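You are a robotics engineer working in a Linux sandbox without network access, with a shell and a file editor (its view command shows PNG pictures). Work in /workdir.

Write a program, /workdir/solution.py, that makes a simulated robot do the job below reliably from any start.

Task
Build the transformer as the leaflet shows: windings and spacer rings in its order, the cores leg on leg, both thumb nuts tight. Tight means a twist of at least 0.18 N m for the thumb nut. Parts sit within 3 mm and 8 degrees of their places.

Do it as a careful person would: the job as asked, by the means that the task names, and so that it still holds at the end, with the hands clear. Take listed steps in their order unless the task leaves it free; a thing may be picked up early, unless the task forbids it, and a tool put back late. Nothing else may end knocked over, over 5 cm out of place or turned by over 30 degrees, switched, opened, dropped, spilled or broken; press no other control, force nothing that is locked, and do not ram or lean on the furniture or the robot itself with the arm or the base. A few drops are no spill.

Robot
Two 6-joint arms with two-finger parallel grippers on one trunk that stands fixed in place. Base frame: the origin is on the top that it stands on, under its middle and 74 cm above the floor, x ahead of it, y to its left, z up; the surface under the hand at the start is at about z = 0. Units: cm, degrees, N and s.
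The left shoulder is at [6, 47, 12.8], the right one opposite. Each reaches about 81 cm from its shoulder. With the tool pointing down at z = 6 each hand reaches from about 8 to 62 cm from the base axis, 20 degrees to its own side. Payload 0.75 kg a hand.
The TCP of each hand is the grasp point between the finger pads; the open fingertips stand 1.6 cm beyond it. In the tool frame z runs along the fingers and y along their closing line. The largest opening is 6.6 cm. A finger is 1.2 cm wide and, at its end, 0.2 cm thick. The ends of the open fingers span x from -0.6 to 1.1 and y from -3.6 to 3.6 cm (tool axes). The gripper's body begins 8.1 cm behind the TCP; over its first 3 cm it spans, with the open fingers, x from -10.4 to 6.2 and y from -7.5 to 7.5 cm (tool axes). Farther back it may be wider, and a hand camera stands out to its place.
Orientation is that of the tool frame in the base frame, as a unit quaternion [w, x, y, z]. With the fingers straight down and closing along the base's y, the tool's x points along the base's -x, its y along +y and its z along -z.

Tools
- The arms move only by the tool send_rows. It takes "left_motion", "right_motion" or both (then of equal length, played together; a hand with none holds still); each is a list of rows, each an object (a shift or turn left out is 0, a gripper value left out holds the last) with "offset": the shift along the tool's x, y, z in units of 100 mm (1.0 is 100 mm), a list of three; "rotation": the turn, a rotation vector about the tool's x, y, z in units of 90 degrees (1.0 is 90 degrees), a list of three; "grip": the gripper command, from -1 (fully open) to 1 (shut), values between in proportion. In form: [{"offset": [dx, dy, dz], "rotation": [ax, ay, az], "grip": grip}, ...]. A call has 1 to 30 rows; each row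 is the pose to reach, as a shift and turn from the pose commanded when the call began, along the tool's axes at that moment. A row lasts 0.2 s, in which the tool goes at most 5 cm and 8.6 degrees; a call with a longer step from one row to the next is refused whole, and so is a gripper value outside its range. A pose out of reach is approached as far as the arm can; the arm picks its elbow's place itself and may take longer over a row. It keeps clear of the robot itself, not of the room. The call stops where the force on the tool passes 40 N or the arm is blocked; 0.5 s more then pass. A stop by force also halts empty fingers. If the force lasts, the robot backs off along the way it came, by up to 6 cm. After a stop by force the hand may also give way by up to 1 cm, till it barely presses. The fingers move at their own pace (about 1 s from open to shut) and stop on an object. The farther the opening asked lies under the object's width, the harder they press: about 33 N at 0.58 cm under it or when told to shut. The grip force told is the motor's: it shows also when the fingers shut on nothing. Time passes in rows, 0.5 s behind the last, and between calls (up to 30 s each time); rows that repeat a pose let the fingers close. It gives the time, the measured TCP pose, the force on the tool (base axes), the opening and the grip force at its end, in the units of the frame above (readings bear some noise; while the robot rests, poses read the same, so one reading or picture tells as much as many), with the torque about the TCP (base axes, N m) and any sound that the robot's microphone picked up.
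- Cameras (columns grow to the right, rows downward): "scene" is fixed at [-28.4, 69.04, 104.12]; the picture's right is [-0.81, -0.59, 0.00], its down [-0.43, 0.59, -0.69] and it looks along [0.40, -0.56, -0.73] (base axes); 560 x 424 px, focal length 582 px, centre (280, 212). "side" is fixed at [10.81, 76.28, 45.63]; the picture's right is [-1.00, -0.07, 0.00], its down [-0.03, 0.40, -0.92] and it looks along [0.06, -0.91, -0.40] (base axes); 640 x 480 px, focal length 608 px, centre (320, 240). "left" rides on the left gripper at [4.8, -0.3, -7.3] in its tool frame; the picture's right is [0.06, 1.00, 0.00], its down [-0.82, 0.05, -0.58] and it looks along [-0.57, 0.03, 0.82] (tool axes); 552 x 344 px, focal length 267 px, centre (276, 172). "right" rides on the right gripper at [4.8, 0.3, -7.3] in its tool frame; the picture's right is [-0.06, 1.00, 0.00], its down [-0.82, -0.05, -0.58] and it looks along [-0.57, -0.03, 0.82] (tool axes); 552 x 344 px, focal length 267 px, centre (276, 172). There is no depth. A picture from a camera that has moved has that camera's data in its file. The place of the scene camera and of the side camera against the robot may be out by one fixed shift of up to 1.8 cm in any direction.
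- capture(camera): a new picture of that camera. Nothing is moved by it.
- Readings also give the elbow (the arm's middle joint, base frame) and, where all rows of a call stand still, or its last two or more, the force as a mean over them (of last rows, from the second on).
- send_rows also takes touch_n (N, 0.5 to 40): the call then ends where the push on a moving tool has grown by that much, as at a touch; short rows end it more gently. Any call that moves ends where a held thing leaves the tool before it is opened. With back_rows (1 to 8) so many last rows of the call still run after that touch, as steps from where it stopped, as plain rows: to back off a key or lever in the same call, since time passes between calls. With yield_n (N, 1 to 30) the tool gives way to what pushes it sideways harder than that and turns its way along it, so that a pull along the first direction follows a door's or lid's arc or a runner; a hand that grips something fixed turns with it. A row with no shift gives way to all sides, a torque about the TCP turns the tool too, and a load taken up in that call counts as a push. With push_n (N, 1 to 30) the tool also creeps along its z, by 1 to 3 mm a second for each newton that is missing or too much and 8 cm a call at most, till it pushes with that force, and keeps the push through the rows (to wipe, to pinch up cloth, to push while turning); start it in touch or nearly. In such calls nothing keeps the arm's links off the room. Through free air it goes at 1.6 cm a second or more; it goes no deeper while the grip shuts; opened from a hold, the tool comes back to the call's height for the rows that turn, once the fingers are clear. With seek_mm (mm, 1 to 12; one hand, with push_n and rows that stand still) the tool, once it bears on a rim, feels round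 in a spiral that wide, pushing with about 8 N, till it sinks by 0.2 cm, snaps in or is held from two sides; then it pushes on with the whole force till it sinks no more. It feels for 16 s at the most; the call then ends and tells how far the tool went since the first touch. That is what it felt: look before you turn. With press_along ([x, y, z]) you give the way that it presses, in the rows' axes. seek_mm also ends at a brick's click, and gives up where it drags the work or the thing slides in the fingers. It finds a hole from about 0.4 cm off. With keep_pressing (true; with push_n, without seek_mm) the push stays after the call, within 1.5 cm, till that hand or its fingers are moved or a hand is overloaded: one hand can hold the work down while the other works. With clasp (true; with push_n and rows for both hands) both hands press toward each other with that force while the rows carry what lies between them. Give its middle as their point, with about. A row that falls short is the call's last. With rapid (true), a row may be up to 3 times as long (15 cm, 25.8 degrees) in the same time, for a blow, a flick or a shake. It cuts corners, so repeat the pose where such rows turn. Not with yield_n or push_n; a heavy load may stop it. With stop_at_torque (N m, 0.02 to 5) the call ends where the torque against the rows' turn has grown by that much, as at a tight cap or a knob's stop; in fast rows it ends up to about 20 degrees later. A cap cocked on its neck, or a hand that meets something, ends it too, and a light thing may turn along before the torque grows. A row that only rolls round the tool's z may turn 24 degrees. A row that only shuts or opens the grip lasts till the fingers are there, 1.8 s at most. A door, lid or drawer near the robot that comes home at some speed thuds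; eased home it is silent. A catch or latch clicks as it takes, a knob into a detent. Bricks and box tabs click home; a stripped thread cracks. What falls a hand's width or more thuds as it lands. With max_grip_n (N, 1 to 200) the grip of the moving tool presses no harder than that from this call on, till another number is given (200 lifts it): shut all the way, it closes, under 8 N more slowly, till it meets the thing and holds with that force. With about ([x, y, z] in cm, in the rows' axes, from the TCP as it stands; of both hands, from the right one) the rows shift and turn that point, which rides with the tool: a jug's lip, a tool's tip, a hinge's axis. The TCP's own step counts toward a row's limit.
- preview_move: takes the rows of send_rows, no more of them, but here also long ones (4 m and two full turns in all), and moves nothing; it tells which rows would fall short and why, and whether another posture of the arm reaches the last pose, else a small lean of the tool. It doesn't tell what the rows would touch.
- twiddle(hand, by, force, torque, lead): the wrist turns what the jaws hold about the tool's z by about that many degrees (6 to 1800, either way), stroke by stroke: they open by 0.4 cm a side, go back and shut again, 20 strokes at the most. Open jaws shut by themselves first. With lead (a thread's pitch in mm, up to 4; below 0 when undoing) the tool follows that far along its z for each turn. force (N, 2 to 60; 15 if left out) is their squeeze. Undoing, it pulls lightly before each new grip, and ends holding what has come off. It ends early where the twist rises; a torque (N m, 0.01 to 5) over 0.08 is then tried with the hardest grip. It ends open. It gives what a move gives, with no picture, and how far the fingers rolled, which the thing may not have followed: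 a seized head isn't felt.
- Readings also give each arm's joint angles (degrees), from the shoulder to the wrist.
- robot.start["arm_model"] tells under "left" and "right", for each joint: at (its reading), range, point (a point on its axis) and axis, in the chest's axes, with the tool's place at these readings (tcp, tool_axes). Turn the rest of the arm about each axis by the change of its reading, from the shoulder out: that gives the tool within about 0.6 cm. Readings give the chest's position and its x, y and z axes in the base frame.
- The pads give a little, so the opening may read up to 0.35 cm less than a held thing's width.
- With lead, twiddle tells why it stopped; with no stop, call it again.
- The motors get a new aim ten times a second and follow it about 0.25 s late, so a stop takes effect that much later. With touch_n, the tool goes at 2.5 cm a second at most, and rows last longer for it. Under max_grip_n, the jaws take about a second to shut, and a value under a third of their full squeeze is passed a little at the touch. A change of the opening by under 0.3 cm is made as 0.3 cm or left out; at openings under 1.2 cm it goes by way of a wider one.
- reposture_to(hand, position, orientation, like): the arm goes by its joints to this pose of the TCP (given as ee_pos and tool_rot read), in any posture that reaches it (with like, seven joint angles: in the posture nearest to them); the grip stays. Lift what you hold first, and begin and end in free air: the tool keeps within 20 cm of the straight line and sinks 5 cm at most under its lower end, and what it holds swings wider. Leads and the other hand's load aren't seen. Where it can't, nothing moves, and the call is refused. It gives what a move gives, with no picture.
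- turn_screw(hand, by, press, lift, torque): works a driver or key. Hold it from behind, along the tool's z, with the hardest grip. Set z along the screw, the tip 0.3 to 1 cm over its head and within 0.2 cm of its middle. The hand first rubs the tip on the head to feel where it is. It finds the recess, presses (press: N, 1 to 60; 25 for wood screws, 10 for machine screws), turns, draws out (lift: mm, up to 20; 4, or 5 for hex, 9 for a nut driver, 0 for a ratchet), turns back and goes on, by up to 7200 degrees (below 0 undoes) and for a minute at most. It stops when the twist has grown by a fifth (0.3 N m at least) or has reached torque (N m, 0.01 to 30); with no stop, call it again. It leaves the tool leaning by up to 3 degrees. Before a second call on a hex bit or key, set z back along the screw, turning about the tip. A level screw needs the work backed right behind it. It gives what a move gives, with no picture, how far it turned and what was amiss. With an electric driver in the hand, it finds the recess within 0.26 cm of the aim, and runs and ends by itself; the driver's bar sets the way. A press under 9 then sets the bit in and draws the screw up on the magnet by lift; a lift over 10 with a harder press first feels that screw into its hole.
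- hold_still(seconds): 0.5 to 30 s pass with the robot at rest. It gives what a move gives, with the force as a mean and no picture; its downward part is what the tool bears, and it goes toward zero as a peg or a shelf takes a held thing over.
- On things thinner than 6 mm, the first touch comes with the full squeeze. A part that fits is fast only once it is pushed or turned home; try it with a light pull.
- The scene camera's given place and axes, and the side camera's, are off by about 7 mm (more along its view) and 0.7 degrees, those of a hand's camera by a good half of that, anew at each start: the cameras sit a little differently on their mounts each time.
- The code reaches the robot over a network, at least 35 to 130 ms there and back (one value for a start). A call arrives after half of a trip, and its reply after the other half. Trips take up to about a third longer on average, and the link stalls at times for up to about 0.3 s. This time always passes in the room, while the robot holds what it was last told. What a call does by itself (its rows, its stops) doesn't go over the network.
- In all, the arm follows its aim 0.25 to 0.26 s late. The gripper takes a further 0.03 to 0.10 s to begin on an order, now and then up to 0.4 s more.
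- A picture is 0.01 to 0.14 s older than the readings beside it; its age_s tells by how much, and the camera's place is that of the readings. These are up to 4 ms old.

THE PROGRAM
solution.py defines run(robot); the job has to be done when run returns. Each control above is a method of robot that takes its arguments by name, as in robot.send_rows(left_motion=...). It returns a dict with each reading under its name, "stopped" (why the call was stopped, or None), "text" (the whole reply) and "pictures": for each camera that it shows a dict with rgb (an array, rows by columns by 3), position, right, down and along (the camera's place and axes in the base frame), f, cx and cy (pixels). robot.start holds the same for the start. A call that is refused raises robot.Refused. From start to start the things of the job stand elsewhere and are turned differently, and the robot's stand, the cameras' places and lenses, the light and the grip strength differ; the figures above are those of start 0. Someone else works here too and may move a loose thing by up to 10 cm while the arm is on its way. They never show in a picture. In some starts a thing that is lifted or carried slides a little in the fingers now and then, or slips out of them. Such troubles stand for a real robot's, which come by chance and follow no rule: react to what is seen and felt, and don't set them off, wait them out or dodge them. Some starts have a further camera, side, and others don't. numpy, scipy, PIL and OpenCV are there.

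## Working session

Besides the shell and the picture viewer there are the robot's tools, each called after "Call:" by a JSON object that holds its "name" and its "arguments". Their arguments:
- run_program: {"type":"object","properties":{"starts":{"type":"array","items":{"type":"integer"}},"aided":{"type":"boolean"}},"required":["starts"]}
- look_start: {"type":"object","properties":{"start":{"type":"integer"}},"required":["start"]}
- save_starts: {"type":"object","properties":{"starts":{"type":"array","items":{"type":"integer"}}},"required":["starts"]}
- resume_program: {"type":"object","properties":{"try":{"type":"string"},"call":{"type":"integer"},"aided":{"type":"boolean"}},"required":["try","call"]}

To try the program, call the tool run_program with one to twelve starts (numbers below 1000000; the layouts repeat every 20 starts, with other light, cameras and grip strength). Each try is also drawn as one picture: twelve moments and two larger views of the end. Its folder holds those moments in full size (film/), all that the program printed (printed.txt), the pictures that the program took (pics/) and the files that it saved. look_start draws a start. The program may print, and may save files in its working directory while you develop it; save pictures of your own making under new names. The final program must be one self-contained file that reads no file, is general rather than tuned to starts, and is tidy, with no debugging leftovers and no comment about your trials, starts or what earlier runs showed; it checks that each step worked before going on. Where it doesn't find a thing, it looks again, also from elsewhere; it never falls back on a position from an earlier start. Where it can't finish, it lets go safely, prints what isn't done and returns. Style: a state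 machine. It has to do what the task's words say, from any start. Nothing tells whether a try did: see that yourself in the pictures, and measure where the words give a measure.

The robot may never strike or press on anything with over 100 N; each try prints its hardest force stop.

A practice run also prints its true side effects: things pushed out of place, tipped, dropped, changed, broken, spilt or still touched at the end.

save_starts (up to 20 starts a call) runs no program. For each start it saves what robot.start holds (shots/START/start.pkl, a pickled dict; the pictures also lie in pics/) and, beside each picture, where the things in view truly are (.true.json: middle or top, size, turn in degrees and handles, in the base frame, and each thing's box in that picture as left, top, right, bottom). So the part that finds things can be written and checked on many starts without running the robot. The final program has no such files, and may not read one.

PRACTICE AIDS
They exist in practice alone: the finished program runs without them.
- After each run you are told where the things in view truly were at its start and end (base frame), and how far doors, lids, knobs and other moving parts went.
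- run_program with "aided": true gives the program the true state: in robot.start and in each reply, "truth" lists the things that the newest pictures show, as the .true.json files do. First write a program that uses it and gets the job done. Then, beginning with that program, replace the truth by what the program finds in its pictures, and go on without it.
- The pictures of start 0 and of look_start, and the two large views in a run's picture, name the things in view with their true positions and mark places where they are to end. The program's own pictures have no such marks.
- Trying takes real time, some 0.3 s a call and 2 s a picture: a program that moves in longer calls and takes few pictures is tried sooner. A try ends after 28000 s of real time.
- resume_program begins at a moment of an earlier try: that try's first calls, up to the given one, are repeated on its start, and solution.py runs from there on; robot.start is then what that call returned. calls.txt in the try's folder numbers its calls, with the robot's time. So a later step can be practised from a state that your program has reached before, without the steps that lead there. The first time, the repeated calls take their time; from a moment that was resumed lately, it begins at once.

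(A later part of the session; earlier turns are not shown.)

Call:
{"name": "run_program", "arguments": {"starts": [93,94,96,98,67,95,81,83,88,89,90,92]}}

```text
start 93: the program ran to its end; ended at 1019 s after 579 calls; force stops 0; side effects: none; picture: runs/032_start93/film.png
truly, at the start (base frame, cm): 
truly, at the end (base frame, cm): transformer base middle [37.3, -4.0, 4.4], turned -10.0 degrees; ferrite core middle [37.3, -4.0, 2.4], turned 170.0 degrees; ferrite core middle [37.3, -3.9, 5.5], turned -10.0 degrees; coil former middle [37.3, -4.0, 3.9], turned 151.0 degrees; copper winding middle [37.3, -3.9, 2.6], turned -151.0 degrees; spacer ring middle [37.3, -4.0, 4.9], turned -99.0 degrees; taped winding middle [37.3, -4.0, 4.2], turned -138.0 degrees; spacer ring middle [37.3, -4.0, 3.4], turned -98.0 degrees; red winding middle [37.3, -3.9, 5.5], turned 84.0 degrees; clamp bar middle [37.2, -4.0, 7.5], turned 170.0 degrees; thumb nut middle [32.4, -3.1, 8.6], turned 125.0 degrees; thumb nut middle [42.2, -4.9, 8.6], turned -165.0 degrees; orange fuse middle [35.9, 40.4, 2.6], turned -90.0 degrees; orange fuse middle [39.9, 40.4, 2.6], turned -90.0 degrees; orange fuse middle [35.9, 34.0, 2.6], turned -90.0 degrees; long terminal block middle [31.5, 40.4, 2.4], turned -90.0 degrees
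The transformer is built.

start 94: the program ran to its end; ended at 1005 s after 610 calls; force stops 0; side effects: none; picture: runs/032_start94/film.png
truly, at the start (base frame, cm): 
truly, at the end (base frame, cm): transformer base middle [29.7, -0.3, 4.4], turned 122.0 degrees; ferrite core middle [29.7, -0.3, 2.4], turned -58.0 degrees; ferrite core middle [29.7, -0.2, 5.5], turned -59.0 degrees; coil former middle [29.7, -0.2, 3.9], turned 14.0 degrees; copper winding middle [29.7, -0.1, 2.6], turned 164.0 degrees; spacer ring middle [29.7, -0.2, 4.9], turned 31.0 degrees; taped winding middle [29.7, -0.2, 4.2], turned 124.0 degrees; spacer ring middle [29.7, -0.2, 3.4], turned 32.0 degrees; red winding middle [29.7, -0.2, 5.5], turned -146.0 degrees; clamp bar middle [29.6, -0.2, 7.5], turned -58.0 degrees; thumb nut middle [27.1, 4.0, 8.6], turned -48.0 degrees; thumb nut middle [32.3, -4.5, 8.6], turned 75.0 degrees; orange fuse middle [29.9, 40.4, 2.6], turned -90.0 degrees; driver card middle [34.3, 40.4, 3.2], turned -90.0 degrees; yellow fuse middle [29.9, 34.0, 2.6], turned -90.0 degrees; control card middle [34.3, 34.0, 3.2], turned -90.0 degrees
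The transformer is built.

start 96: the program ran to its end; ended at 951 s after 554 calls; force stops 0; side effects: none; picture: runs/032_start96/film.png
truly, at the start (base frame, cm): 
truly, at the end (base frame, cm): transformer base middle [32.0, -6.5, 4.4], turned 5.0 degrees; ferrite core middle [32.0, -6.5, 2.4], turned 5.0 degrees; ferrite core middle [32.1, -6.5, 5.5], turned -175.0 degrees; coil former middle [32.0, -6.5, 3.9], turned 110.0 degrees; copper winding middle [32.0, -6.5, 2.6], turned 12.0 degrees; spacer ring middle [32.1, -6.5, 4.9], turned -85.0 degrees; taped winding middle [32.1, -6.5, 4.2], turned 102.0 degrees; spacer ring middle [32.1, -6.5, 3.4], turned -83.0 degrees; red winding middle [32.0, -6.5, 5.5], turned 98.0 degrees; clamp bar middle [32.0, -6.5, 7.5], turned -176.0 degrees; thumb nut middle [27.0, -6.9, 8.6], turned -138.0 degrees; thumb nut middle [36.9, -6.1, 8.6], turned 67.0 degrees; orange fuse middle [34.9, 40.4, 2.6], turned -90.0 degrees; orange fuse middle [30.9, 40.4, 2.6], turned -90.0 degrees; yellow fuse middle [34.9, 34.0, 2.6], turned -90.0 degrees; driver card middle [39.3, 40.4, 3.2], turned -90.0 degrees
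The transformer is built.

start 98: the program ran to its end; ended at 992 s after 586 calls; force stops 0; side effects: none; picture: runs/032_start98/film.png
truly, at the start (base frame, cm): 
truly, at the end (base frame, cm): transformer base middle [32.7, -1.0, 4.4], turned -8.0 degrees; ferrite core middle [32.6, -1.0, 2.4], turned 172.0 degrees; ferrite core middle [32.6, -1.0, 5.5], turned -8.0 degrees; coil former middle [32.6, -1.0, 3.9], turned 53.0 degrees; copper winding middle [32.6, -1.0, 2.6], turned 87.0 degrees; spacer ring middle [32.5, -1.0, 4.9], turned -100.0 degrees; taped winding middle [32.5, -1.0, 4.2], turned -47.0 degrees; spacer ring middle [32.5, -1.0, 3.4], turned -97.0 degrees; red winding middle [32.6, -1.0, 5.5], turned 81.0 degrees; clamp bar middle [32.6, -1.1, 7.5], turned 172.0 degrees; thumb nut middle [37.6, -1.7, 8.6], turned -102.0 degrees; thumb nut middle [27.7, -0.3, 8.6], turned -57.0 degrees; orange fuse middle [30.9, 44.0, 2.6], turned -90.0 degrees; control card middle [39.3, 44.0, 3.2], turned -90.0 degrees; short terminal block middle [26.5, 44.0, 2.4], turned -90.0 degrees; orange fuse middle [34.8, 50.4, 2.6], turned -90.0 degrees
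The transformer is built.

start 67: the program ran to its end; ended at 1145 s after 622 calls; force stops 0; side effects: none; picture: runs/032_start67/film.png
truly, at the start (base frame, cm): transformer base middle [23.4, -1.1, 4.4], turned 63.0 degrees; ferrite core middle [34.2, 13.0, 1.6], turned -154.0 degrees; ferrite core middle [18.5, 15.8, 1.6], turned -128.0 degrees; coil former middle [43.1, 11.8, 2.2], turned -10.0 degrees; copper winding middle [47.7, 1.1, 0.7], turned 130.0 degrees; spacer ring middle [36.2, -13.9, 1.6], turned -93.0 degrees; taped winding middle [35.2, 6.5, 0.6], turned 79.0 degrees; spacer ring middle [35.9, -21.1, 1.6], turned -93.0 degrees; red winding middle [43.4, -14.2, 1.8], turned -93.0 degrees; clamp bar middle [24.8, -21.5, 0.5], turned -71.0 degrees; thumb nut middle [39.9, -5.5, 0.7], turned 154.0 degrees; thumb nut middle [51.8, -20.8, 0.7], turned -47.0 degrees; ribbed parts rest middle [39.7, -17.6, 0.7], turned -93.0 degrees; transformer leaflet middle [62.7, 3.7, 13.3], turned -90.0 degrees; orange fuse middle [35.9, 39.0, 2.6], turned -90.0 degrees; yellow fuse middle [39.9, 39.0, 2.6], turned -90.0 degrees
truly, at the end (base frame, cm): transformer base middle [23.3, -1.2, 4.4], turned 64.0 degrees; ferrite core middle [23.3, -1.3, 2.4], turned 64.0 degrees; ferrite core middle [23.4, -1.3, 5.5], turned 64.0 degrees; coil former middle [23.3, -1.3, 3.9], turned -84.0 degrees; copper winding middle [23.3, -1.3, 2.6], turned -158.0 degrees; spacer ring middle [23.4, -1.4, 4.9], turned -24.0 degrees; taped winding middle [23.4, -1.3, 4.2], turned 21.0 degrees; spacer ring middle [23.4, -1.3, 3.4], turned -25.0 degrees; red winding middle [23.4, -1.4, 5.5], turned -24.0 degrees; clamp bar middle [23.3, -1.3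, 7.5], turned -116.0 degrees; thumb nut middle [21.1, -5.7, 8.6], turned 161.0 degrees; thumb nut middle [25.5, 3.2, 8.6], turned -79.0 degrees; orange fuse middle [35.9, 39.0, 2.6], turned -90.0 degrees; yellow fuse middle [39.9, 39.0, 2.6], turned -90.0 degrees; orange fuse middle [35.9, 45.4, 2.6], turned -90.0 degrees; short terminal block middle [31.5, 39.0, 2.4], turned -90.0 degrees
The transformer is built.

start 95: the program ran to its end; ended at 996 s after 580 calls; force stops 0; side effects: none; picture: runs/032_start95/film.png
truly, at the start (base frame, cm): transformer base middle [26.2, -6.7, 4.4], turned -107.0 degrees; ferrite core middle [27.2, 6.4, 1.6], turned -173.0 degrees; ferrite core middle [29.9, 13.8, 1.6], turned -72.0 degrees; coil former middle [40.0, 3.1, 2.2], turned 85.0 degrees; copper winding middle [11.1, 3.9, 0.7], turned -142.0 degrees; spacer ring middle [29.3, -20.0, 1.6], turned -89.0 degrees; taped winding middle [42.1, 16.3, 0.6], turned 77.0 degrees; spacer ring middle [29.5, -27.2, 1.6], turned -89.0 degrees; red winding middle [36.5, -19.9, 1.8], turned -89.0 degrees; clamp bar middle [24.8, -45.6, 0.5], turned 11.0 degrees; thumb nut middle [36.9, -37.1, 0.7], turned -100.0 degrees; thumb nut middle [39.7, -7.9, 0.7], turned -41.0 degrees; transformer leaflet middle [56.2, -9.0, 13.3], turned -89.0 degrees; ribbed parts rest middle [33.0, -23.5, 0.7], turned -89.0 degrees; yellow fuse middle [34.9, 34.0, 2.6], turned -90.0 degrees; orange fuse middle [30.9, 34.0, 2.6], turned -90.0 degrees
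truly, at the end (base frame, cm): transformer base middle [25.8, -6.5, 4.4], turned -112.0 degrees; ferrite core middle [25.7, -6.4, 2.4], turned -112.0 degrees; ferrite core middle [25.6, -6.4, 5.5], turned -113.0 degrees; coil former middle [25.7, -6.4, 3.9], turned 24.0 degrees; copper winding middle [25.7, -6.5, 2.6], turned -124.0 degrees; spacer ring middle [25.6, -6.4, 4.9], turned -23.0 degrees; taped winding middle [25.7, -6.4, 4.2], turned 39.0 degrees; spacer ring middle [25.7, -6.5, 3.4], turned -21.0 degrees; red winding middle [25.6, -6.5, 5.5], turned -21.0 degrees; clamp bar middle [25.7, -6.4, 7.5], turned 68.0 degrees; thumb nut middle [27.7, -1.8, 8.6], turned -43.0 degrees; thumb nut middle [23.9, -11.1, 8.6], turned -131.0 degrees; yellow fuse middle [34.9, 34.0, 2.6], turned -90.0 degrees; orange fuse middle [30.9, 34.0, 2.6], turned -90.0 degrees; control card middle [39.3, 34.0, 3.2], turned -90.0 degrees; kitting block middle [32.8, 37.2, 1.4], turned -90.0 degrees
The transformer is built.

start 81: the program ran to its end; ended at 1108 s after 610 calls; force stops 0; side effects: none; picture: runs/032_start81/film.png
truly, at the start (base frame, cm): transformer base middle [29.0, -0.3, 4.4], turned -29.0 degrees; ferrite core middle [16.7, -9.3, 1.6], turned 105.0 degrees; ferrite core middle [25.9, 17.7, 1.6], turned -76.0 degrees; coil former middle [26.9, -13.3, 2.2], turned 43.0 degrees; copper winding middle [39.5, -15.9, 0.7], turned 83.0 degrees; spacer ring middle [32.7, -24.9, 1.6], turned -90.0 degrees; taped winding middle [12.0, 8.1, 0.6], turned 105.0 degrees; spacer ring middle [32.7, -32.1, 1.6], turned -90.0 degrees; red winding middle [39.9, -24.9, 1.8], turned -90.0 degrees; clamp bar middle [17.3, -20.0, 0.5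], turned -116.0 degrees; thumb nut middle [32.7, -43.1, 0.7], turned -119.0 degrees; thumb nut middle [17.8, -33.4, 0.7], turned 39.0 degrees; ribbed parts rest middle [36.3, -28.5, 0.7], turned -90.0 degrees; transformer leaflet middle [57.4, -11.4, 13.3], turned -92.0 degrees; orange fuse middle [30.9, 29.0, 2.6], turned -90.0 degrees; short terminal block middle [26.5, 29.0, 2.4], turned -90.0 degrees
truly, at the end (base frame, cm): transformer base middle [29.0, -0.6, 4.4], turned -30.0 degrees; ferrite core middle [29.0, -0.6, 2.4], turned 150.0 degrees; ferrite core middle [29.1, -0.6, 5.5], turned -30.0 degrees; coil former middle [29.1, -0.6, 3.9], turned 144.0 degrees; copper winding middle [29.1, -0.7, 2.6], turned -177.0 degrees; spacer ring middle [29.1, -0.7, 4.9], turned 62.0 degrees; taped winding middle [29.1, -0.6, 4.2], turned 151.0 degrees; spacer ring middle [29.1, -0.6, 3.4], turned 60.0 degrees; red winding middle [29.1, -0.7, 5.5], turned -117.0 degrees; clamp bar middle [29.0, -0.6, 7.5], turned -31.0 degrees; thumb nut middle [33.3, -3.1, 8.6], turned -82.0 degrees; thumb nut middle [24.7, 1.9, 8.6], turned 1.0 degrees; orange fuse middle [34.9, 35.4, 2.6], turned -90.0 degrees; orange fuse middle [30.9, 35.4, 2.6], turned -90.0 degrees; driver card middle [39.3, 35.4, 3.2], turned -90.0 degrees; yellow fuse middle [34.9, 29.0, 2.6], turned -90.0 degrees
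The transformer is built.

start 83: the program ran to its end; ended at 967 s after 579 calls; force stops 0; side effects: none; picture: runs/032_start83/film.png
truly, at the start (base frame, cm): transformer base middle [33.0, -14.2, 4.4], turned 18.0 degrees; ferrite core middle [45.1, 16.6, 1.6], turned 175.0 degrees; ferrite core middle [11.1, 3.1, 1.6], turned -100.0 degrees; coil former middle [32.2, 1.2, 2.2], turned -24.0 degrees; copper winding middle [21.9, -2.3, 0.7], turned -172.0 degrees; spacer ring middle [30.0, -29.2, 1.6], turned -94.0 degrees; taped winding middle [12.0, -4.5, 0.6], turned 23.0 degrees; spacer ring middle [29.5, -36.4, 1.6], turned -94.0 degrees; red winding middle [37.2, -29.6, 1.8], turned -94.0 degrees; clamp bar middle [17.6, -26.1, 0.5], turned -101.0 degrees; thumb nut middle [43.7, -44.9, 0.7], turned -114.0 degrees; thumb nut middle [18.9, -39.4, 0.7], turned -118.0 degrees; power board leaflet middle [58.2, 56.0, 13.3], turned -90.0 degrees; orange fuse middle [34.9, 35.4, 2.6], turned -90.0 degrees; driver card middle [39.3, 35.4, 3.2], turned -90.0 degrees; orange fuse middle [30.9, 35.4, 2.6], turned -90.0 degrees
truly, at the end (base frame, cm): transformer base middle [33.1, -14.5, 4.4], turned 17.0 degrees; ferrite core middle [33.1, -14.5, 2.4], turned -163.0 degrees; ferrite core middle [33.1, -14.5, 5.5], turned -163.0 degrees; coil former middle [33.1, -14.5, 3.9], turned -70.0 degrees; copper winding middle [33.1, -14.6, 2.6], turned 138.0 degrees; spacer ring middle [33.1, -14.6, 4.9], turned -72.0 degrees; taped winding middle [33.1, -14.5, 4.2], turned -81.0 degrees; spacer ring middle [33.1, -14.5, 3.4], turned -71.0 degrees; red winding middle [33.1, -14.6, 5.5], turned -68.0 degrees; clamp bar middle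 [33.1, -14.5, 7.5], turned -163.0 degrees; thumb nut middle [28.4, -15.9, 8.6], turned -70.0 degrees; thumb nut middle [37.9, -13.0, 8.6], turned 177.0 degrees; orange fuse middle [34.9, 35.4, 2.6], turned -90.0 degrees; orange fuse middle [30.9, 35.4, 2.6], turned -90.0 degrees; driver card middle [39.3, 35.4, 3.2], turned -90.0 degrees; long terminal block middle [26.5, 35.4, 2.4], turned -90.0 degrees
The transformer is built.

start 88: the program ran to its end; ended at 1123 s after 669 calls; force stops 1, the hardest at 46 N; side effects: none; picture: runs/032_start88/film.png
truly, at the start (base frame, cm): transformer base middle [32.7, -7.1, 4.4], turned 48.0 degrees; ferrite core middle [8.6, 17.4, 1.6], turned -172.0 degrees; ferrite core middle [24.7, 16.2, 1.6], turned -80.0 degrees; coil former middle [13.0, 10.1, 2.2], turned -127.0 degrees; copper winding middle [26.0, 5.3, 0.7], turned -69.0 degrees; spacer ring middle [26.7, -29.5, 1.6], turned -77.0 degrees; taped winding middle [55.9, 7.3, 0.6], turned 13.0 degrees; spacer ring middle [28.3, -36.5, 1.6], turned -77.0 degrees; red winding middle [33.7, -27.9, 1.8], turned -77.0 degrees; clamp bar middle [11.3, -7.6, 0.5], turned -53.0 degrees; thumb nut middle [29.8, -20.0, 0.7], turned 46.0 degrees; thumb nut middle [15.9, -19.3, 0.7], turned 179.0 degrees; yellow fuse middle [34.9, 29.0, 2.6], turned -90.0 degrees; orange fuse middle [30.9, 29.0, 2.6], turned -90.0 degrees; control card middle [39.3, 29.0, 3.2], turned -90.0 degrees; short terminal block middle [26.5, 29.0, 2.4], turned -90.0 degrees
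truly, at the end (base frame, cm): transformer base middle [32.6, -7.3, 4.4], turned 47.0 degrees; ferrite core middle [32.6, -7.2, 2.4], turned -133.0 degrees; ferrite core middle [32.6, -7.2, 5.5], turned 46.0 degrees; coil former middle [32.6, -7.2, 3.9], turned -163.0 degrees; copper winding middle [32.6, -7.1, 2.6], turned -73.0 degrees; spacer ring middle [32.7, -7.1, 4.9], turned -45.0 degrees; taped winding middle [32.7, -7.1, 4.2], turned -68.0 degrees; spacer ring middle [32.6, -7.2, 3.4], turned -42.0 degrees; red winding middle [32.6, -7.1, 5.5], turned -43.0 degrees; clamp bar middle [32.6, -7.2, 7.5], turned 47.0 degrees; thumb nut middle [36.0, -3.6, 8.6], turned 53.0 degrees; thumb nut middle [29.2, -10.9, 8.6], turned 159.0 degrees; orange fuse middle [34.9, 35.4, 2.6], turned -90.0 degrees; orange fuse middle [30.9, 35.4, 2.6], turned -90.0 degrees; driver card middle [39.3, 35.4, 3.2], turned -90.0 degrees; long terminal block middle [26.5, 35.4, 2.4], turned -90.0 degrees
The transformer is built.

start 89: the program ran to its end; ended at 1064 s after 621 calls; force stops 0; side effects: none; picture: runs/032_start89/film.png
truly, at the start (base frame, cm): transformer base middle [27.6, 3.5, 4.4], turned 115.0 degrees; ferrite core middle [17.7, 17.3, 1.6], turned 96.0 degrees; ferrite core middle [31.3, 34.7, 1.6], turned -72.0 degrees; coil former middle [19.6, 27.9, 2.2], turned -169.0 degrees; copper winding middle [11.7, 7.6, 0.7], turned -91.0 degrees; spacer ring middle [22.0, -12.9, 1.6], turned -85.0 degrees; taped winding middle [27.4, 24.7, 0.6], turned -5.0 degrees; spacer ring middle [22.6, -20.0, 1.6], turned -85.0 degrees; red winding middle [29.2, -12.3, 1.8], turned -85.0 degrees; clamp bar middle [10.1, -19.7, 0.5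], turned 56.0 degrees; thumb nut middle [36.7, -27.0, 0.7], turned 149.0 degrees; thumb nut middle [13.6, -3.1, 0.7], turned 76.0 degrees; control card middle [34.3, 44.0, 3.2], turned -90.0 degrees; yellow fuse middle [29.9, 44.0, 2.6], turned -90.0 degrees; transformer leaflet middle [50.1, 7.0, 13.3], turned -92.0 degrees; driver card middle [34.3, 50.4, 3.2], turned -90.0 degrees
truly, at the end (base frame, cm): transformer base middle [27.5, 3.6, 4.4], turned 113.0 degrees; ferrite core middle [27.5, 3.6, 2.4], turned 113.0 degrees; ferrite core middle [27.6, 3.6, 5.5], turned -67.0 degrees; coil former middle [27.6, 3.5, 3.9], turned -172.0 degrees; copper winding middle [27.6, 3.5, 2.6], turned -70.0 degrees; spacer ring middle [27.6, 3.5, 4.9], turned 24.0 degrees; taped winding middle [27.7, 3.6, 4.2], turned -24.0 degrees; spacer ring middle [27.6, 3.5, 3.4], turned 23.0 degrees; red winding middle [27.6, 3.5, 5.5], turned 20.0 degrees; clamp bar middle [27.6, 3.6, 7.5], turned 113.0 degrees; thumb nut middle [25.5, 8.2, 8.6], turned 172.0 degrees; thumb nut middle [29.5, -1.0, 8.6], turned 47.0 degrees; yellow fuse middle [29.9, 44.0, 2.6], turned -90.0 degrees; control card middle [34.3, 44.0, 3.2], turned -90.0 degrees; orange fuse middle [25.9, 44.0, 2.6], turned -90.0 degrees; orange fuse middle [29.9, 50.4, 2.6], turned -90.0 degrees
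The transformer is built.

start 90: the program ran to its end; ended at 1005 s after 599 calls; force stops 0; side effects: none; picture: runs/032_start90/film.png
truly, at the start (base frame, cm): transformer base middle [29.2, -5.4, 4.4], turned 45.0 degrees; ferrite core middle [31.7, 20.1, 1.6], turned 82.0 degrees; ferrite core middle [12.3, 19.6, 1.6], turned -94.0 degrees; coil former middle [11.0, -13.9, 2.2], turned 62.0 degrees; copper winding middle [15.2, 9.5, 0.7], turned -49.0 degrees; spacer ring middle [25.7, -23.4, 1.6], turned -86.0 degrees; taped winding middle [28.2, 8.3, 0.6], turned 123.0 degrees; spacer ring middle [26.2, -30.6, 1.6], turned -86.0 degrees; red winding middle [32.9, -22.9, 1.8], turned -86.0 degrees; clamp bar middle [13.3, -23.5, 0.5], turned 50.0 degrees; thumb nut middle [17.6, 0.1, 0.7], turned -42.0 degrees; thumb nut middle [40.4, -36.2, 0.7], turned 18.0 degrees; driver card middle [34.3, 40.4, 3.2], turned -90.0 degrees; power board leaflet middle [53.1, 61.0, 13.3], turned -90.0 degrees; orange fuse middle [29.9, 40.4, 2.6], turned -90.0 degrees; ribbed parts rest middle [29.5, -26.7, 0.7], turned -86.0 degrees
truly, at the end (base frame, cm): transformer base middle [29.1, -5.8, 4.4], turned 42.0 degrees; ferrite core middle [29.1, -5.8, 2.4], turned 42.0 degrees; ferrite core middle [29.0, -5.8, 5.5], turned 42.0 degrees; coil former middle [29.0, -5.8, 3.9], turned 26.0 degrees; copper winding middle [29.1, -5.8, 2.6], turned -23.0 degrees; spacer ring middle [29.0, -5.8, 4.9], turned -63.0 degrees; taped winding middle [29.0, -5.8, 4.2], turned 88.0 degrees; spacer ring middle [29.1, -5.8, 3.4], turned -46.0 degrees; red winding middle [29.0, -5.8, 5.5], turned 134.0 degrees; clamp bar middle [29.1, -5.8, 7.5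], turned 42.0 degrees; thumb nut middle [32.8, -2.4, 8.6], turned -65.0 degrees; thumb nut middle [25.4, -9.1, 8.6], turned 53.0 degrees; orange fuse middle [29.9, 40.4, 2.6], turned -90.0 degrees; driver card middle [34.3, 40.4, 3.2], turned -90.0 degrees; yellow fuse middle [29.9, 34.0, 2.6], turned -90.0 degrees; control card middle [34.3, 34.0, 3.2], turned -90.0 degrees
The transformer is built.

start 92: the program ran to its end; ended at 1068 s after 610 calls; force stops 0; side effects: none; picture: runs/032_start92/film.png
truly, at the start (base frame, cm): transformer base middle [27.7, 4.9, 4.4], turned 6.0 degrees; ferrite core middle [16.5, -3.2, 1.6], turned 102.0 degrees; ferrite core middle [34.0, 24.5, 1.6], turned -128.0 degrees; coil former middle [23.0, 35.9, 2.2], turned -170.0 degrees; copper winding middle [39.9, 4.4, 0.7], turned 19.0 degrees; spacer ring middle [31.3, -11.2, 1.6], turned -101.0 degrees; taped winding middle [28.9, 14.9, 0.6], turned -14.0 degrees; spacer ring middle [30.0, -18.3, 1.6], turned -101.0 degrees; red winding middle [38.4, -12.6, 1.8], turned -101.0 degrees; clamp bar middle [48.2, -32.1, 0.5], turned -69.0 degrees; thumb nut middle [23.4, -25.1, 0.7], turned 109.0 degrees; thumb nut middle [12.7, -30.9, 0.7], turned 45.0 degrees; ribbed parts rest middle [34.2, -15.4, 0.7], turned -101.0 degrees; orange fuse middle [30.9, 44.0, 2.6], turned -90.0 degrees; yellow fuse middle [34.9, 44.0, 2.6], turned -90.0 degrees; control card middle [39.3, 44.0, 3.2], turned -90.0 degrees
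truly, at the end (base frame, cm): transformer base middle [27.3, 4.9, 4.4], turned 7.0 degrees; ferrite core middle [27.3, 4.9, 2.4], turned -173.0 degrees; ferrite core middle [27.3, 4.8, 5.5], turned 7.0 degrees; coil former middle [27.3, 4.8, 3.9], turned -70.0 degrees; copper winding middle [27.3, 4.9, 2.6], turned -160.0 degrees; spacer ring middle [27.3, 4.8, 4.9], turned -86.0 degrees; taped winding middle [27.3, 4.8, 4.2], turned 52.0 degrees; spacer ring middle [27.3, 4.8, 3.4], turned -83.0 degrees; red winding middle [27.3, 4.8, 5.5], turned -82.0 degrees; clamp bar middle [27.4, 4.8, 7.5], turned -173.0 degrees; thumb nut middle [22.4, 4.3, 8.6], turned 108.0 degrees; thumb nut middle [32.3, 5.5, 8.6], turned -138.0 degrees; yellow fuse middle [34.9, 44.0, 2.6], turned -90.0 degrees; orange fuse middle [30.9, 44.0, 2.6], turned -90.0 degrees; control card middle [39.3, 44.0, 3.2], turned -90.0 degrees; short terminal block middle [26.5, 44.0, 2.4], turned -90.0 degrees
The transformer is built.
```

```bash
cd /workdir && ls && ls runs | tail -30 && du -sh runs && wc -l src/*.py && cat build.py
```

```text
build.py
dev
pics
runs
shots
solution.py
src
src_bak3
src_bak4
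src_bak5
src_bak6
start0
028_start67
028_start68
028_start69
028_start70
028_start72
028_start75
028_start77
028_start79
029_start66
029_start75
030_start62
030_start66
030_start80
030_start84
030_start85
030_start91
031_start80
031_start85
032_start67
032_start81
032_start83
032_start88
032_start89
032_start90
032_start92
032_start93
032_start94
032_start95
032_start96
032_start98
6.2G	runs
   120 src/a_geom.py
   284 src/b_arm.py
   198 src/c_shapes.py
   245 src/d_eye.py
    58 src/e_calib.py
   146 src/f_find.py
   186 src/g_bench.py
   118 src/g_lost.py
   324 src/h_plan.py
   738 src/i_job.py
    76 src/z_dev.py
  2493 total
import sys,glob,re,os
# usage: build.py [final] [extra file]
final='final' in sys.argv
out=''
for f in sorted(glob.glob('src/*.py')):
    if final and 'z_dev' in f: continue
    out+=open(f).read()
for f in sys.argv[1:]:
    if f.endswith('.pkl'): out+='\nRESUME=%r\n'%os.path.abspath(f)
    if f.endswith('.py'): out+='\n\n'+open(f).read()
if final: out=''.join(l for l in out.splitlines(True) if '#DEV' not in l)
out=out.replace('  #FINAL','') if final else ''.join(l for l in out.splitlines(True) if '#FINAL' not in l)
open('solution.py','w').write(out.rstrip()+'\n')
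compile(out,'solution.py','exec');print(len(out.splitlines()),'lines')
```

```bash
cd /workdir && for s in 93 94 96 98 67 95 81 83 88 89 90 92; do echo "=== $s"; dev/lg 032_start$s 'TROUBLE|draw_back| tight |  ! ' | cut -c1-200 | head -20; done
```

```text
=== 93
   ! right astray stopped in row 17 (right hand): the torque grew by the amount asked; the commanded pose is now the measured one []
 tight 0.31 [0.05 0.19 0.08 0.23 0.29 0.26 0.31 0.36 0.36] 32.9 2.43
   ! right astray stopped in row 21 (right hand): the torque grew by the amount asked; the commanded pose is now the measured one []
 tight 0.29 [0.16 0.14 0.27 0.25 0.26 0.31 0.28 0.32 0.34 0.32] 33.5 2.43
=== 94
[311] draw_back
[321] draw_back
   ! right astray stopped in row 20 (right hand): the torque grew by the amount asked; the commanded pose is now the measured one []
 tight 0.27 [0.24 0.22 0.22 0.2  0.25 0.32 0.31 0.31 0.27] 30.1 2.44
   ! right astray stopped in row 23 (right hand): the torque grew by the amount asked; the commanded pose is now the measured one []
 tight 0.30 [0.2  0.22 0.22 0.27 0.29 0.29 0.29 0.32 0.33 0.38] 29.5 2.41
=== 96
[78] draw_back
[219] draw_back
   ! right astray stopped in row 22 (right hand): the torque grew by the amount asked; the commanded pose is now the measured one []
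 tight 0.29 [0.17 0.24 0.25 0.3  0.28 0.3  0.34 0.36] 31.5 2.42
   ! right astray stopped in row 22 (right hand): the torque grew by the amount asked; the commanded pose is now the measured one []
 tight 0.28 [0.23 0.24 0.29 0.29 0.34 0.34] 32.4 2.42
=== 98
 tight 0.03 [0.06 0.04 0.01 0.07 0.05 0.04 0.11 0.04 0.02 0.01] 32.9 2.43
   ! right astray stopped in row 13 (right hand): the torque grew by the amount asked; the commanded pose is now the measured one []
 tight 0.30 [0.21 0.24 0.2  0.23 0.27 0.29 0.37 0.36] 33.1 2.47
   ! left astray stopped in row 22 (left hand): the torque grew by the amount asked; the commanded pose is now the measured one []
 tight 0.30 [0.17 0.21 0.24 0.22 0.24 0.26 0.3  0.34 0.32 0.36] 32.8 2.43
=== 67
TROUBLE the upper core is not where it was
   ! right astray stopped in row 22 (right hand): the torque grew by the amount asked; the commanded pose is now the measured one []
 tight 0.29 [0.04 0.18 0.22 0.24 0.2  0.25 0.27 0.32 0.3  0.29 0.33 0.36] 32.4 2.43
   ! right astray stopped in row 21 (right hand): the torque grew by the amount asked; the commanded pose is now the measured one []
 tight 0.29 [0.06 0.21 0.21 0.24 0.24 0.29 0.28 0.3  0.31 0.31 0.33 0.35] 32.8 2.43
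=== 95
[267] draw_back
   ! right astray stopped in row 18 (right hand): the torque grew by the amount asked; the commanded pose is now the measured one []
 tight 0.30 [0.21 0.26 0.29 0.25 0.29 0.32 0.32 0.37] 32.6 2.42
   ! right astray stopped in row 5 (right hand): the torque grew by the amount asked; the commanded pose is now the measured one []
 tight 0.28 [0.   0.14 0.2  0.19 0.27 0.29 0.3  0.33 0.28 0.36] 32.8 2.42
=== 81
TROUBLE the fingers missed the upper core
   ! right astray stopped in row 21 (right hand): the torque grew by the amount asked; the commanded pose is now the measured one []
 tight 0.28 [0.18 0.23 0.26 0.24 0.26 0.24 0.29 0.31 0.36] 33.0 2.42
   ! right astray stopped in row 22 (right hand): the torque grew by the amount asked; the commanded pose is now the measured one []
 tight 0.30 [0.16 0.13 0.07 0.12 0.16 0.23 0.22 0.24 0.27 0.26 0.28 0.28 0.32 0.35 0.34] 33.3 2.42
=== 83
   ! right astray stopped in row 22 (right hand): the torque grew by the amount asked; the commanded pose is now the measured one []
 tight 0.29 [0.06 0.1  0.14 0.17 0.2  0.17 0.25 0.26 0.27 0.29 0.34 0.35] 32.7 2.42
   ! right astray stopped in row 19 (right hand): the torque grew by the amount asked; the commanded pose is now the measured one []
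 tight 0.27 [0.12 0.16 0.2  0.22 0.23 0.29 0.28 0.26 0.28 0.3  0.3  0.3  0.35 0.28 0.29 0.13] 32.4 2.44
=== 88
[264] draw_back
   ! left astray stopped in row 11 (left hand): the force on the tool passed its limit at 46 N (the readings are from after the stop); the commanded pose is now the measured one []
TROUBLE the left arm was stopped while settling
[325] draw_back
[337] draw_back
[351] draw_back
[359] draw_back
[369] draw_back
[376] draw_back
[390] draw_back
TROUBLE the clamp bar does not go in
   ! right astray stopped in row 23 (right hand): the torque grew by the amount asked; the commanded pose is now the measured one []
 tight 0.27 [0.16 0.21 0.25 0.19 0.26 0.29 0.32 0.32 0.23] 30.5 2.48
   ! right astray stopped in row 23 (right hand): the torque grew by the amount asked; the commanded pose is now the measured one []
 tight 0.30 [0.1  0.17 0.26 0.22 0.22 0.27 0.32 0.26 0.32 0.35 0.35] 29.9 2.43
=== 89
[154] draw_back
TROUBLE the thumb nut is not where it was
   ! right astray stopped in row 18 (right hand): the torque grew by the amount asked; the commanded pose is now the measured one []
 tight 0.30 [0.23 0.26 0.29 0.3  0.37 0.36] 30.8 2.42
   ! left astray stopped in row 23 (left hand): the torque grew by the amount asked; the commanded pose is now the measured one []
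 tight 0.29 [0.2  0.25 0.27 0.29 0.28 0.3  0.3  0.34 0.34] 30.4 2.42
=== 90
   ! right astray stopped in row 23 (right hand): the torque grew by the amount asked; the commanded pose is now the measured one []
 tight 0.30 [0.06 0.06 0.18 0.17 0.23 0.27 0.23 0.32 0.28 0.27 0.3  0.33 0.37] 32.1 2.41
   ! right astray stopped in row 24 (right hand): the torque grew by the amount asked; the commanded pose is now the measured one []
 tight 0.28 [0.15 0.21 0.21 0.25 0.28 0.28 0.3  0.29 0.33 0.35] 32.4 2.41
=== 92
[139] draw_back
   ! right astray stopped in row 21 (right hand): the torque grew by the amount asked; the commanded pose is now the measured one []
 tight 0.31 [0.09 0.21 0.2  0.24 0.31 0.27 0.3  0.29 0.3  0.35 0.31 0.39] 26.0 2.44
   ! left astray stopped in row 19 (left hand): the torque grew by the amount asked; the commanded pose is now the measured one []
 tight 0.28 [0.18 0.16 0.17 0.23 0.25 0.2  0.26 0.29 0.29 0.33 0.36] 26.4 2.44
```

```bash
cd /workdir && cat src/a_geom.py src/b_arm.py
```

```text
import collections
import copy
import functools
import itertools
import math

import cv2
import numpy as np
from scipy.spatial.transform import Rotation

DEG = math.pi / 180
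DOWN = np.diag([-1.0, 1.0, -1.0])
UP = np.array([0.0, 0.0, 1.0])


# ---------------------------------------------------------------- rigid motions

def rot(v):
    angle = math.sqrt(v[0] ** 2 + v[1] ** 2 + v[2] ** 2)
    if angle < 1e-12:
        return np.eye(3)
    k = np.array([[0, -v[2], v[1]], [v[2], 0, -v[0]], [-v[1], v[0], 0]]) / angle
    return np.eye(3) + math.sin(angle) * k + (1 - math.cos(angle)) * k @ k


def rot_x(a):
    return rot([a, 0, 0])


def rot_y(a):
    return rot([0, a, 0])


def rot_z(a):
    return rot([0, 0, a])


def rotvec(R):
    return Rotation.from_matrix(R).as_rotvec()


def pose(R=None, p=(0, 0, 0)):
    T = np.eye(4)
    if R is not None:
        T[:3, :3] = R
    T[:3, 3] = p
    return T


def inv(T):
    return pose(T[:3, :3].T, -T[:3, :3].T @ T[:3, 3])


def apply(T, points):
    return np.asarray(points) @ T[:3, :3].T + T[:3, 3]


def twist(x):
    return pose(rot(x[3:6]), x[:3])


def untwist(T):
    return np.r_[T[:3, 3], rotvec(T[:3, :3])]


def shifted(T, by):
    return pose(T[:3, :3], T[:3, 3] + by)


def at_height(T, z):
    return pose(T[:3, :3], (T[0, 3], T[1, 3], z))


def yaw_of(T):
    return math.atan2(-T[0, 1], T[1, 1])


def wrap(angle, period=2 * math.pi):
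    return (angle + period / 2) % period - period / 2


def tilt_of(T):
    return math.acos(max(-1.0, min(1.0, T[2, 2])))


def lean(T):
    return min(tilt_of(T), math.pi - tilt_of(T))


def turned(T, R, point):
    """T, turned by R (outer axes) about one of its own points."""
    return pose(R @ T[:3, :3], apply(T, point) - R @ T[:3, :3] @ point)


def flat(v):
    return math.hypot(v[0], v[1])


def apart(A, B):
    return flat(A[:3, 3] - B[:3, 3])


def info(*sigmas):
    """Information matrix of a pose from three spreads in cm and three in degrees."""
    return np.diag((np.array(sigmas, float) * [1, 1, 1, DEG, DEG, DEG]) ** -2)


def in_axes(information, R):
    both = np.kron(np.eye(2), R)
    return both.T @ information @ both


def hand_pose(p, yaw=0.0, pitch=0.0):
    return pose(rot_z(yaw) @ DOWN @ rot_y(pitch), p)


class Trouble(Exception):
    """A step did not work out; the state machine decides what to do about it."""


# ---------------------------------------------------------------- the arms

JOINTS = [0, 1, 3, 4, 5, 6]
UPPER, OFFSET, FORE, HAND = 30.0, 5.955, 30.0, 19.98
TIP_X, TIP_Z = 0.35, 1.65
TIPS = np.array([TIP_X, 0, TIP_Z])
SUBSETS = [np.array(s) for s in itertools.product((False, True), repeat=6)][1:]


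class Chain:
    """Nominal kinematics of one arm."""

    def __init__(self, model, chest):
        self.sign = -np.sign(model['axis'][0][2])
        self.shoulder = np.array(model['point'][1]) + np.round(chest, 1)
        limits = np.array(model['range'])[JOINTS] * DEG
        self.low, self.high = limits[:, 0], limits[:, 1]
        wrist = [OFFSET, 0, UPPER + FORE]
        self.points = self.shoulder + np.array(
            [[0, 0, 0], [0, 0, 0], [OFFSET, 0, UPPER], wrist, wrist, wrist])
        self.axes = np.array([[0, 0, -self.sign], [0, 1, 0], [0, 1, 0],
                              [0, 0, -self.sign], [0, 1, 0], [0, 0, -self.sign]], float)

    def links(self, q):
        R, t, points, axes = np.eye(3), np.zeros(3), [], []
        for point, axis, angle in zip(self.points, self.axes, q):
            points.append(R @ point + t)
            axes.append(R @ axis)
            turn = rot(axis * angle)
            t = t + R @ (point - turn @ point)
            R = R @ turn
        return pose(R, points[5] + HAND * R[:, 2]), np.array(points), np.array(axes)

    def forward(self, q):
        return self.links(q)[0]

    def jacobian(self, q, point):
        _, points, axes = self.links(q)
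        return np.vstack([np.cross(axes, point - points).T, axes.T])

    def weights(self, q):
        """Rough gravity torque on each joint, N m."""
        T, points, axes = self.links(q)
        masses = [(points[1] + points[2]) / 2, (points[2] + points[4]) / 2, points[4] + 9 * T[:3, 2]]
        torque = np.zeros(6)
        for joint, first in ((1, 0), (2, 1), (3, 2), (4, 2)):
            arm = sum(m - points[joint] for m in masses[first:])
            torque[joint] = 0.09 * (arm[0] * axes[joint, 1] - arm[1] * axes[joint, 0])
        return torque

    def inverse(self, T):
        wrist = T[:3, 3] - HAND * T[:3, 2] - self.shoulder
        azimuth, radius = math.atan2(wrist[1], wrist[0]), flat(wrist)
        upper, bend = math.hypot(OFFSET, UPPER), math.atan2(OFFSET, UPPER)
        cosine = (wrist @ wrist - upper ** 2 - FORE ** 2) / (2 * upper * FORE)
        elbow = math.acos(max(-1.0, min(1.0, cosine)))
        lift = (math.atan2(radius, wrist[2]) - bend
                - math.atan2(FORE * math.sin(elbow), upper + FORE * math.cos(elbow)))
        M = (rot_z(azimuth) @ rot_y(lift + elbow + bend)).T @ T[:3, :3]
        return np.array([-self.sign * azimuth, lift, elbow + bend,
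                         -self.sign * math.atan2(M[1, 2], M[0, 2]),
                         math.acos(max(-1.0, min(1.0, M[2, 2]))),
                         -self.sign * math.atan2(M[2, 1], -M[2, 0])])

    def allows(self, q, elbow=30 * DEG, margin=8 * DEG):
        """Whether a posture keeps off the joints' limits, and the elbow off the wall on the right."""
        swung_out = (UPPER * math.sin(q[1]) + OFFSET * math.cos(q[1])) * -math.sin(q[0])
        return bool((q > self.low + margin).all() and (q < self.high - margin).all() and swung_out < 8 + 6 * self.sign
                    and elbow < q[2] < 160 * DEG and q[4] > 15 * DEG and abs(q[3]) < 80 * DEG)


def grip_for(opening):
    return float(np.clip(1 - opening / 3.3, -1, 1))


class Arm:
    """One arm. Poses are true tool poses: the readings corrected by the calibration.

    A joint only follows once its command leads it by enough to beat its friction.
    That lead has a middle and a half width, which grow with the joint's load. What
    they differ from their usual values is learnt from every move.
    """

    LEAD = np.array([[0, 0.14], [0.6, 0.44], [0, 0.38], [0, 0.12], [0, 0.17], [0, 0.16]]) * DEG
    LEAD_PER_LOAD = np.array([[0, 0], [-0.16, 0.075], [0, 0], [0, 0], [-0.5, 0], [0, 0]]) * DEG
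    LEAD_DOUBT = np.array([[0.2, 0.04], [0.33, 0.15], [0.3, 0.1], [0.3, 0.04], [0.2, 0.05], [0.3, 0.04]]) * DEG
    SCATTER = np.array([0.06, 0.15, 0.18, 0.1, 0.17, 0.13]) * DEG
    WIGGLE = np.array([0, 0, 0, 0, 0, 2]) * DEG

    def __init__(self, robot, side):
        self.robot, self.side = robot, side
        self.chain = Chain(robot.start['arm_model'][side], robot.start['chest position'])
        self.errors = np.zeros(13)
        self.learnt, self.doubt = np.zeros((6, 2)), self.LEAD_DOUBT[:, :, None] ** 2 * np.eye(2)
        self.read(robot.start)
        self.command, self.idle = self.reading.copy(), self.q.copy()
        self.finger_mount = self.bench_colour = None
        self.blocked, self.failures = False, []

    def read(self, reply):
        w, x, y, z = reply[self.side + '_tool_rot']
        self.reply = reply  #DEV
        self.reading = pose(Rotation.from_quat([x, y, z, w]).as_matrix(), reply[self.side + '_ee_pos'])
        self.q = self.chain.inverse(self.reading)
        self.width = reply[self.side + '_width']
        self.push = reply[self.side + '_force'][2]
        self.twist = -float(self.reading[:3, 2] @ reply[self.side + '_ft_torque'])

    def correction(self, q):
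        return self.errors[:6] + np.r_[0, self.errors[6:10], 0] * self.chain.weights(q)

    def true_pose(self, q):
        return self.chain.forward(q + self.correction(q))

    @property
    def tool(self):
        return self.true_pose(self.q)

    @property
    def mount(self):
        """The camera in the tool's frame."""
        return pose(p=TIPS) @ twist(np.r_[0, 0, self.errors[10:], 0]) @ pose(p=-TIPS) @ self.finger_mount

    def joints_for(self, T):
        q = self.chain.inverse(T)
        return q - self.correction(q)

    def reaches(self, T, **limits):
        return (self.chain.allows(self.chain.inverse(T), **{**limits, 'margin': 0})
                and self.chain.allows(self.joints_for(T), **limits))

    def rows_to(self, targets):
        rows = []
        for T in targets:
            step = untwist(inv(self.command) @ T)
            rows.append({'offset': (step[:3] / 10).tolist(), 'rotation': (step[3:] / (90 * DEG)).tolist()})
        return rows

    def drive(self, targets, grip=None, **options):
        """Sends poses as rows; tells whether they ran to their end."""
        rows = self.rows_to(targets)
        if grip is not None:
            rows[0]['grip'] = grip
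        reply = self.robot.send_rows(**{self.side + '_motion': rows}, **options)
        self.read(reply)
        lost = untwist(inv(targets[-1]) @ self.reading)
        cut = bool(reply['stopped']) or 'out of reach' in reply['text']
        astray = np.linalg.norm(lost[:3]) > 5 or np.linalg.norm(lost[3:]) > 10 * DEG
        self.command = targets[-1]
        self.blocked = cut or astray
        if self.blocked:
            self.command, self.idle = self.reading.copy(), self.q.copy()
        log_move(self, reply, cut, astray)  #DEV
        return not self.blocked

    def send(self, commands, **options):
        """Plays joint commands, split where a step would be too long for a row."""
        targets, last = [], self.command
        for q in commands:
            T = self.chain.forward(q)
            step = untwist(inv(last) @ T)
            parts = max(1, math.ceil(np.linalg.norm(step[:3]) / 4.8), math.ceil(np.linalg.norm(step[3:]) / (8.3 * DEG)))
            targets += [last @ twist(step * k / parts) for k in range(1, parts + 1)]
            last = T
        return all(self.drive(targets[first:first + 30], **options) for first in range(0, len(targets), 30))

    def leads(self, q):
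        return self.LEAD + self.LEAD_PER_LOAD * self.chain.weights(q)[:, None] + self.learnt

    def play(self, path, learn=True, **options):
        """Follows a path of joint angles: moving joints with the lead of their direction, the others idle."""
        before, commands, heading = self.q, [], np.zeros(6)
        reach = np.abs(np.array(path) - self.q).max(0)
        kept = math.exp(-reach[:5].max() / (60 * DEG))
        self.learnt[:, 0] *= kept
        self.doubt *= np.outer((kept, 1), (kept, 1))
        self.doubt[:, 0, 0] += (1 - kept ** 2) * self.LEAD_DOUBT[:, 0] ** 2
        start = self.q  #DEV
        for q in path:
            heading = np.where((reach > 0.03 * DEG) & (np.abs(q - before) > 1e-5), np.sign(q - before), heading)
            middle, half = self.leads(q).T
            commands.append(np.where(heading == 0, self.idle, q + middle + heading * half))
            before = q
        if not self.send(commands + commands[-1:], **options):
            return False
        log_play(self, start, path, commands[-1], heading, learn)  #DEV
        self.idle = commands[-1] - 0.8 * heading * half
        for j in np.flatnonzero(heading) if learn else ():
            H = np.array([1, heading[j]])
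            spread = H @ self.doubt[j] @ H + self.SCATTER[j] ** 2
            surprise = np.clip(path[-1][j] - self.q[j], -2.5 * spread ** 0.5, 2.5 * spread ** 0.5)
            gain = self.doubt[j] @ H / spread
            self.learnt[j] += gain * surprise
            self.doubt[j] += np.diag((self.SCATTER[j] * np.array([0.25, 0.05])) ** 2) - np.outer(gain, H @ self.doubt[j])
        self.learnt[:, 1] = np.clip(self.learnt[:, 1], -2 * self.LEAD_DOUBT[:, 1], 2 * self.LEAD_DOUBT[:, 1])
        return True

    def line(self, start, goal, step, swing=7.5 * DEG):
        """Poses along a straight line; the wrist rolls the way that its range allows."""
        first, last = self.joints_for(start), self.joints_for(goal)
        turn = yaw_of(goal) - yaw_of(start)
        rolled = self.chain.sign * ((last[5] - first[5]) - (last[0] - first[0]))
        turn = rolled + wrap(turn - rolled)
        tilt = rotvec((rot_z(turn) @ start[:3, :3]).T @ goal[:3, :3])
        way = goal[:3, 3] - start[:3, 3]
        count = max(1, math.ceil(np.linalg.norm(way) / step),
                    math.ceil((abs(turn) + np.linalg.norm(tilt)) / swing))
        return [pose(rot_z(turn * s) @ start[:3, :3] @ rot(tilt * s), start[:3, 3] + way * s)
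                for s in np.arange(1, count + 1) / count]

    def move(self, *goals, step=3.0, **options):
        path = [self.joints_for(T) for start, goal in zip((self.tool,) + goals, goals) for T in self.line(start, goal, step)]
        if not self.play(path, **options):
            raise Trouble('the %s arm was stopped on its way' % self.side)

    def miss(self, goal, point, q=None):
        tool = self.true_pose(self.q if q is None else q)
        return np.r_[apply(goal, point) - apply(tool, point), rotvec(goal[:3, :3] @ tool[:3, :3].T)]

    def swung(self, q, point, z):
        """The joint angles q, with the shoulder alone swung till a point of the tool is at height z."""
        q = q.copy()
        for _ in range(3):
            at = apply(self.true_pose(q), point)
            q[1] += (z - at[2]) / self.chain.jacobian(q, at)[2, 1]
        return q

    def settle(self, goal, point, side, height, tilt, yaw, tries, swing=False):
        """Brings a point of the tool onto its goal, each time with the joints that do it best.

        With swing, the shoulder stays: the others are set so that it alone can go the rest of the way.
        The wrist wiggles as well, since the motors ignore an aim that has hardly changed.
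        """
        scale = 1 / np.array([side, side, height, tilt * DEG, tilt * DEG, yaw * DEG])
        moving = np.array([1, not swing, 1, 1, 1, 1])
        for attempt in range(tries + 1):
            q = self.swung(self.q, point, apply(goal, point)[2]) if swing else self.q
            error = self.miss(goal, point, q) * scale
            if max(flat(error), abs(error[2]), flat(error[3:]), abs(error[5])) < 1 + (attempt / tries) ** 2:
                return True
            if attempt == tries:
                return False
            J = self.chain.jacobian(q + self.correction(q), apply(self.true_pose(q), point)) * scale[:, None]
            best, change = np.inf, np.zeros(6)
            for used in SUBSETS:
                A = J[:, used]
                dq = np.linalg.solve(A.T @ A + 1e-3 * np.eye(used.sum()), A.T @ error)
                cost = np.sum((error - A @ dq) ** 2) + np.sum((A * (moving * self.SCATTER)[used]) ** 2)
                if cost < best and moving[used].any():
                    best, change = cost, np.zeros(6)
                    change[used] = dq * moving[used]
            say('   s', error / scale / [1, 1, 1, DEG, DEG, DEG], change / DEG)  #DEV
            if not self.play([self.q + change + self.WIGGLE, self.q + change]):
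                raise Trouble('the %s arm was stopped while settling' % self.side)

    def dip(self, point, z):
        """Lowers a point of the tool to height z with the shoulder alone, unless it meets something first."""
        free, way = self.push, self.swung(self.q, point, z) - self.q
        moving = self.play([self.q + way * share for share in (0.3, 0.55, 0.8, 1)], learn=False)
        for _ in range(3):
            if not moving or apply(self.tool, point)[2] < z + 0.06 or self.push > min(free + 4.5, 12):
                return
            say('   dip more', apply(self.tool, point)[2] - z, self.push)  #DEV
            way = self.swung(self.q, point, max(z, apply(self.tool, point)[2] - 0.2)) - self.q
            moving = self.send([self.chain.inverse(self.command) + way] * 2)
            self.idle += way * moving

    def roll(self, by, step, **options):
        """Rolls the wrist alone about the tool's z, in rows of step degrees; tells whether it got there."""
        count, each = math.ceil(abs(by) / (step * DEG)), min(30, 170 // step)
        targets = [self.command @ pose(rot_z(by * (k + 1) / count)) for k in range(count)]
        done = all(self.drive(targets[first:first + each], **options) for first in range(0, count, each))
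        self.idle[5] = self.chain.inverse(self.command)[5]
        return done

    def grip(self, opening, force=None):
        """Sets the fingers to an opening in cm; the arm holds still."""
        self.drive([self.command] * 3, grip_for(opening), **({'max_grip_n': force} if force else {}))

    def look(self):
        picture = self.robot.capture(camera=self.side)['pictures'][self.side]
        if self.finger_mount is None:
            self.finger_mount = inv(self.reading) @ camera_pose(picture)
        return View(picture, self)
```

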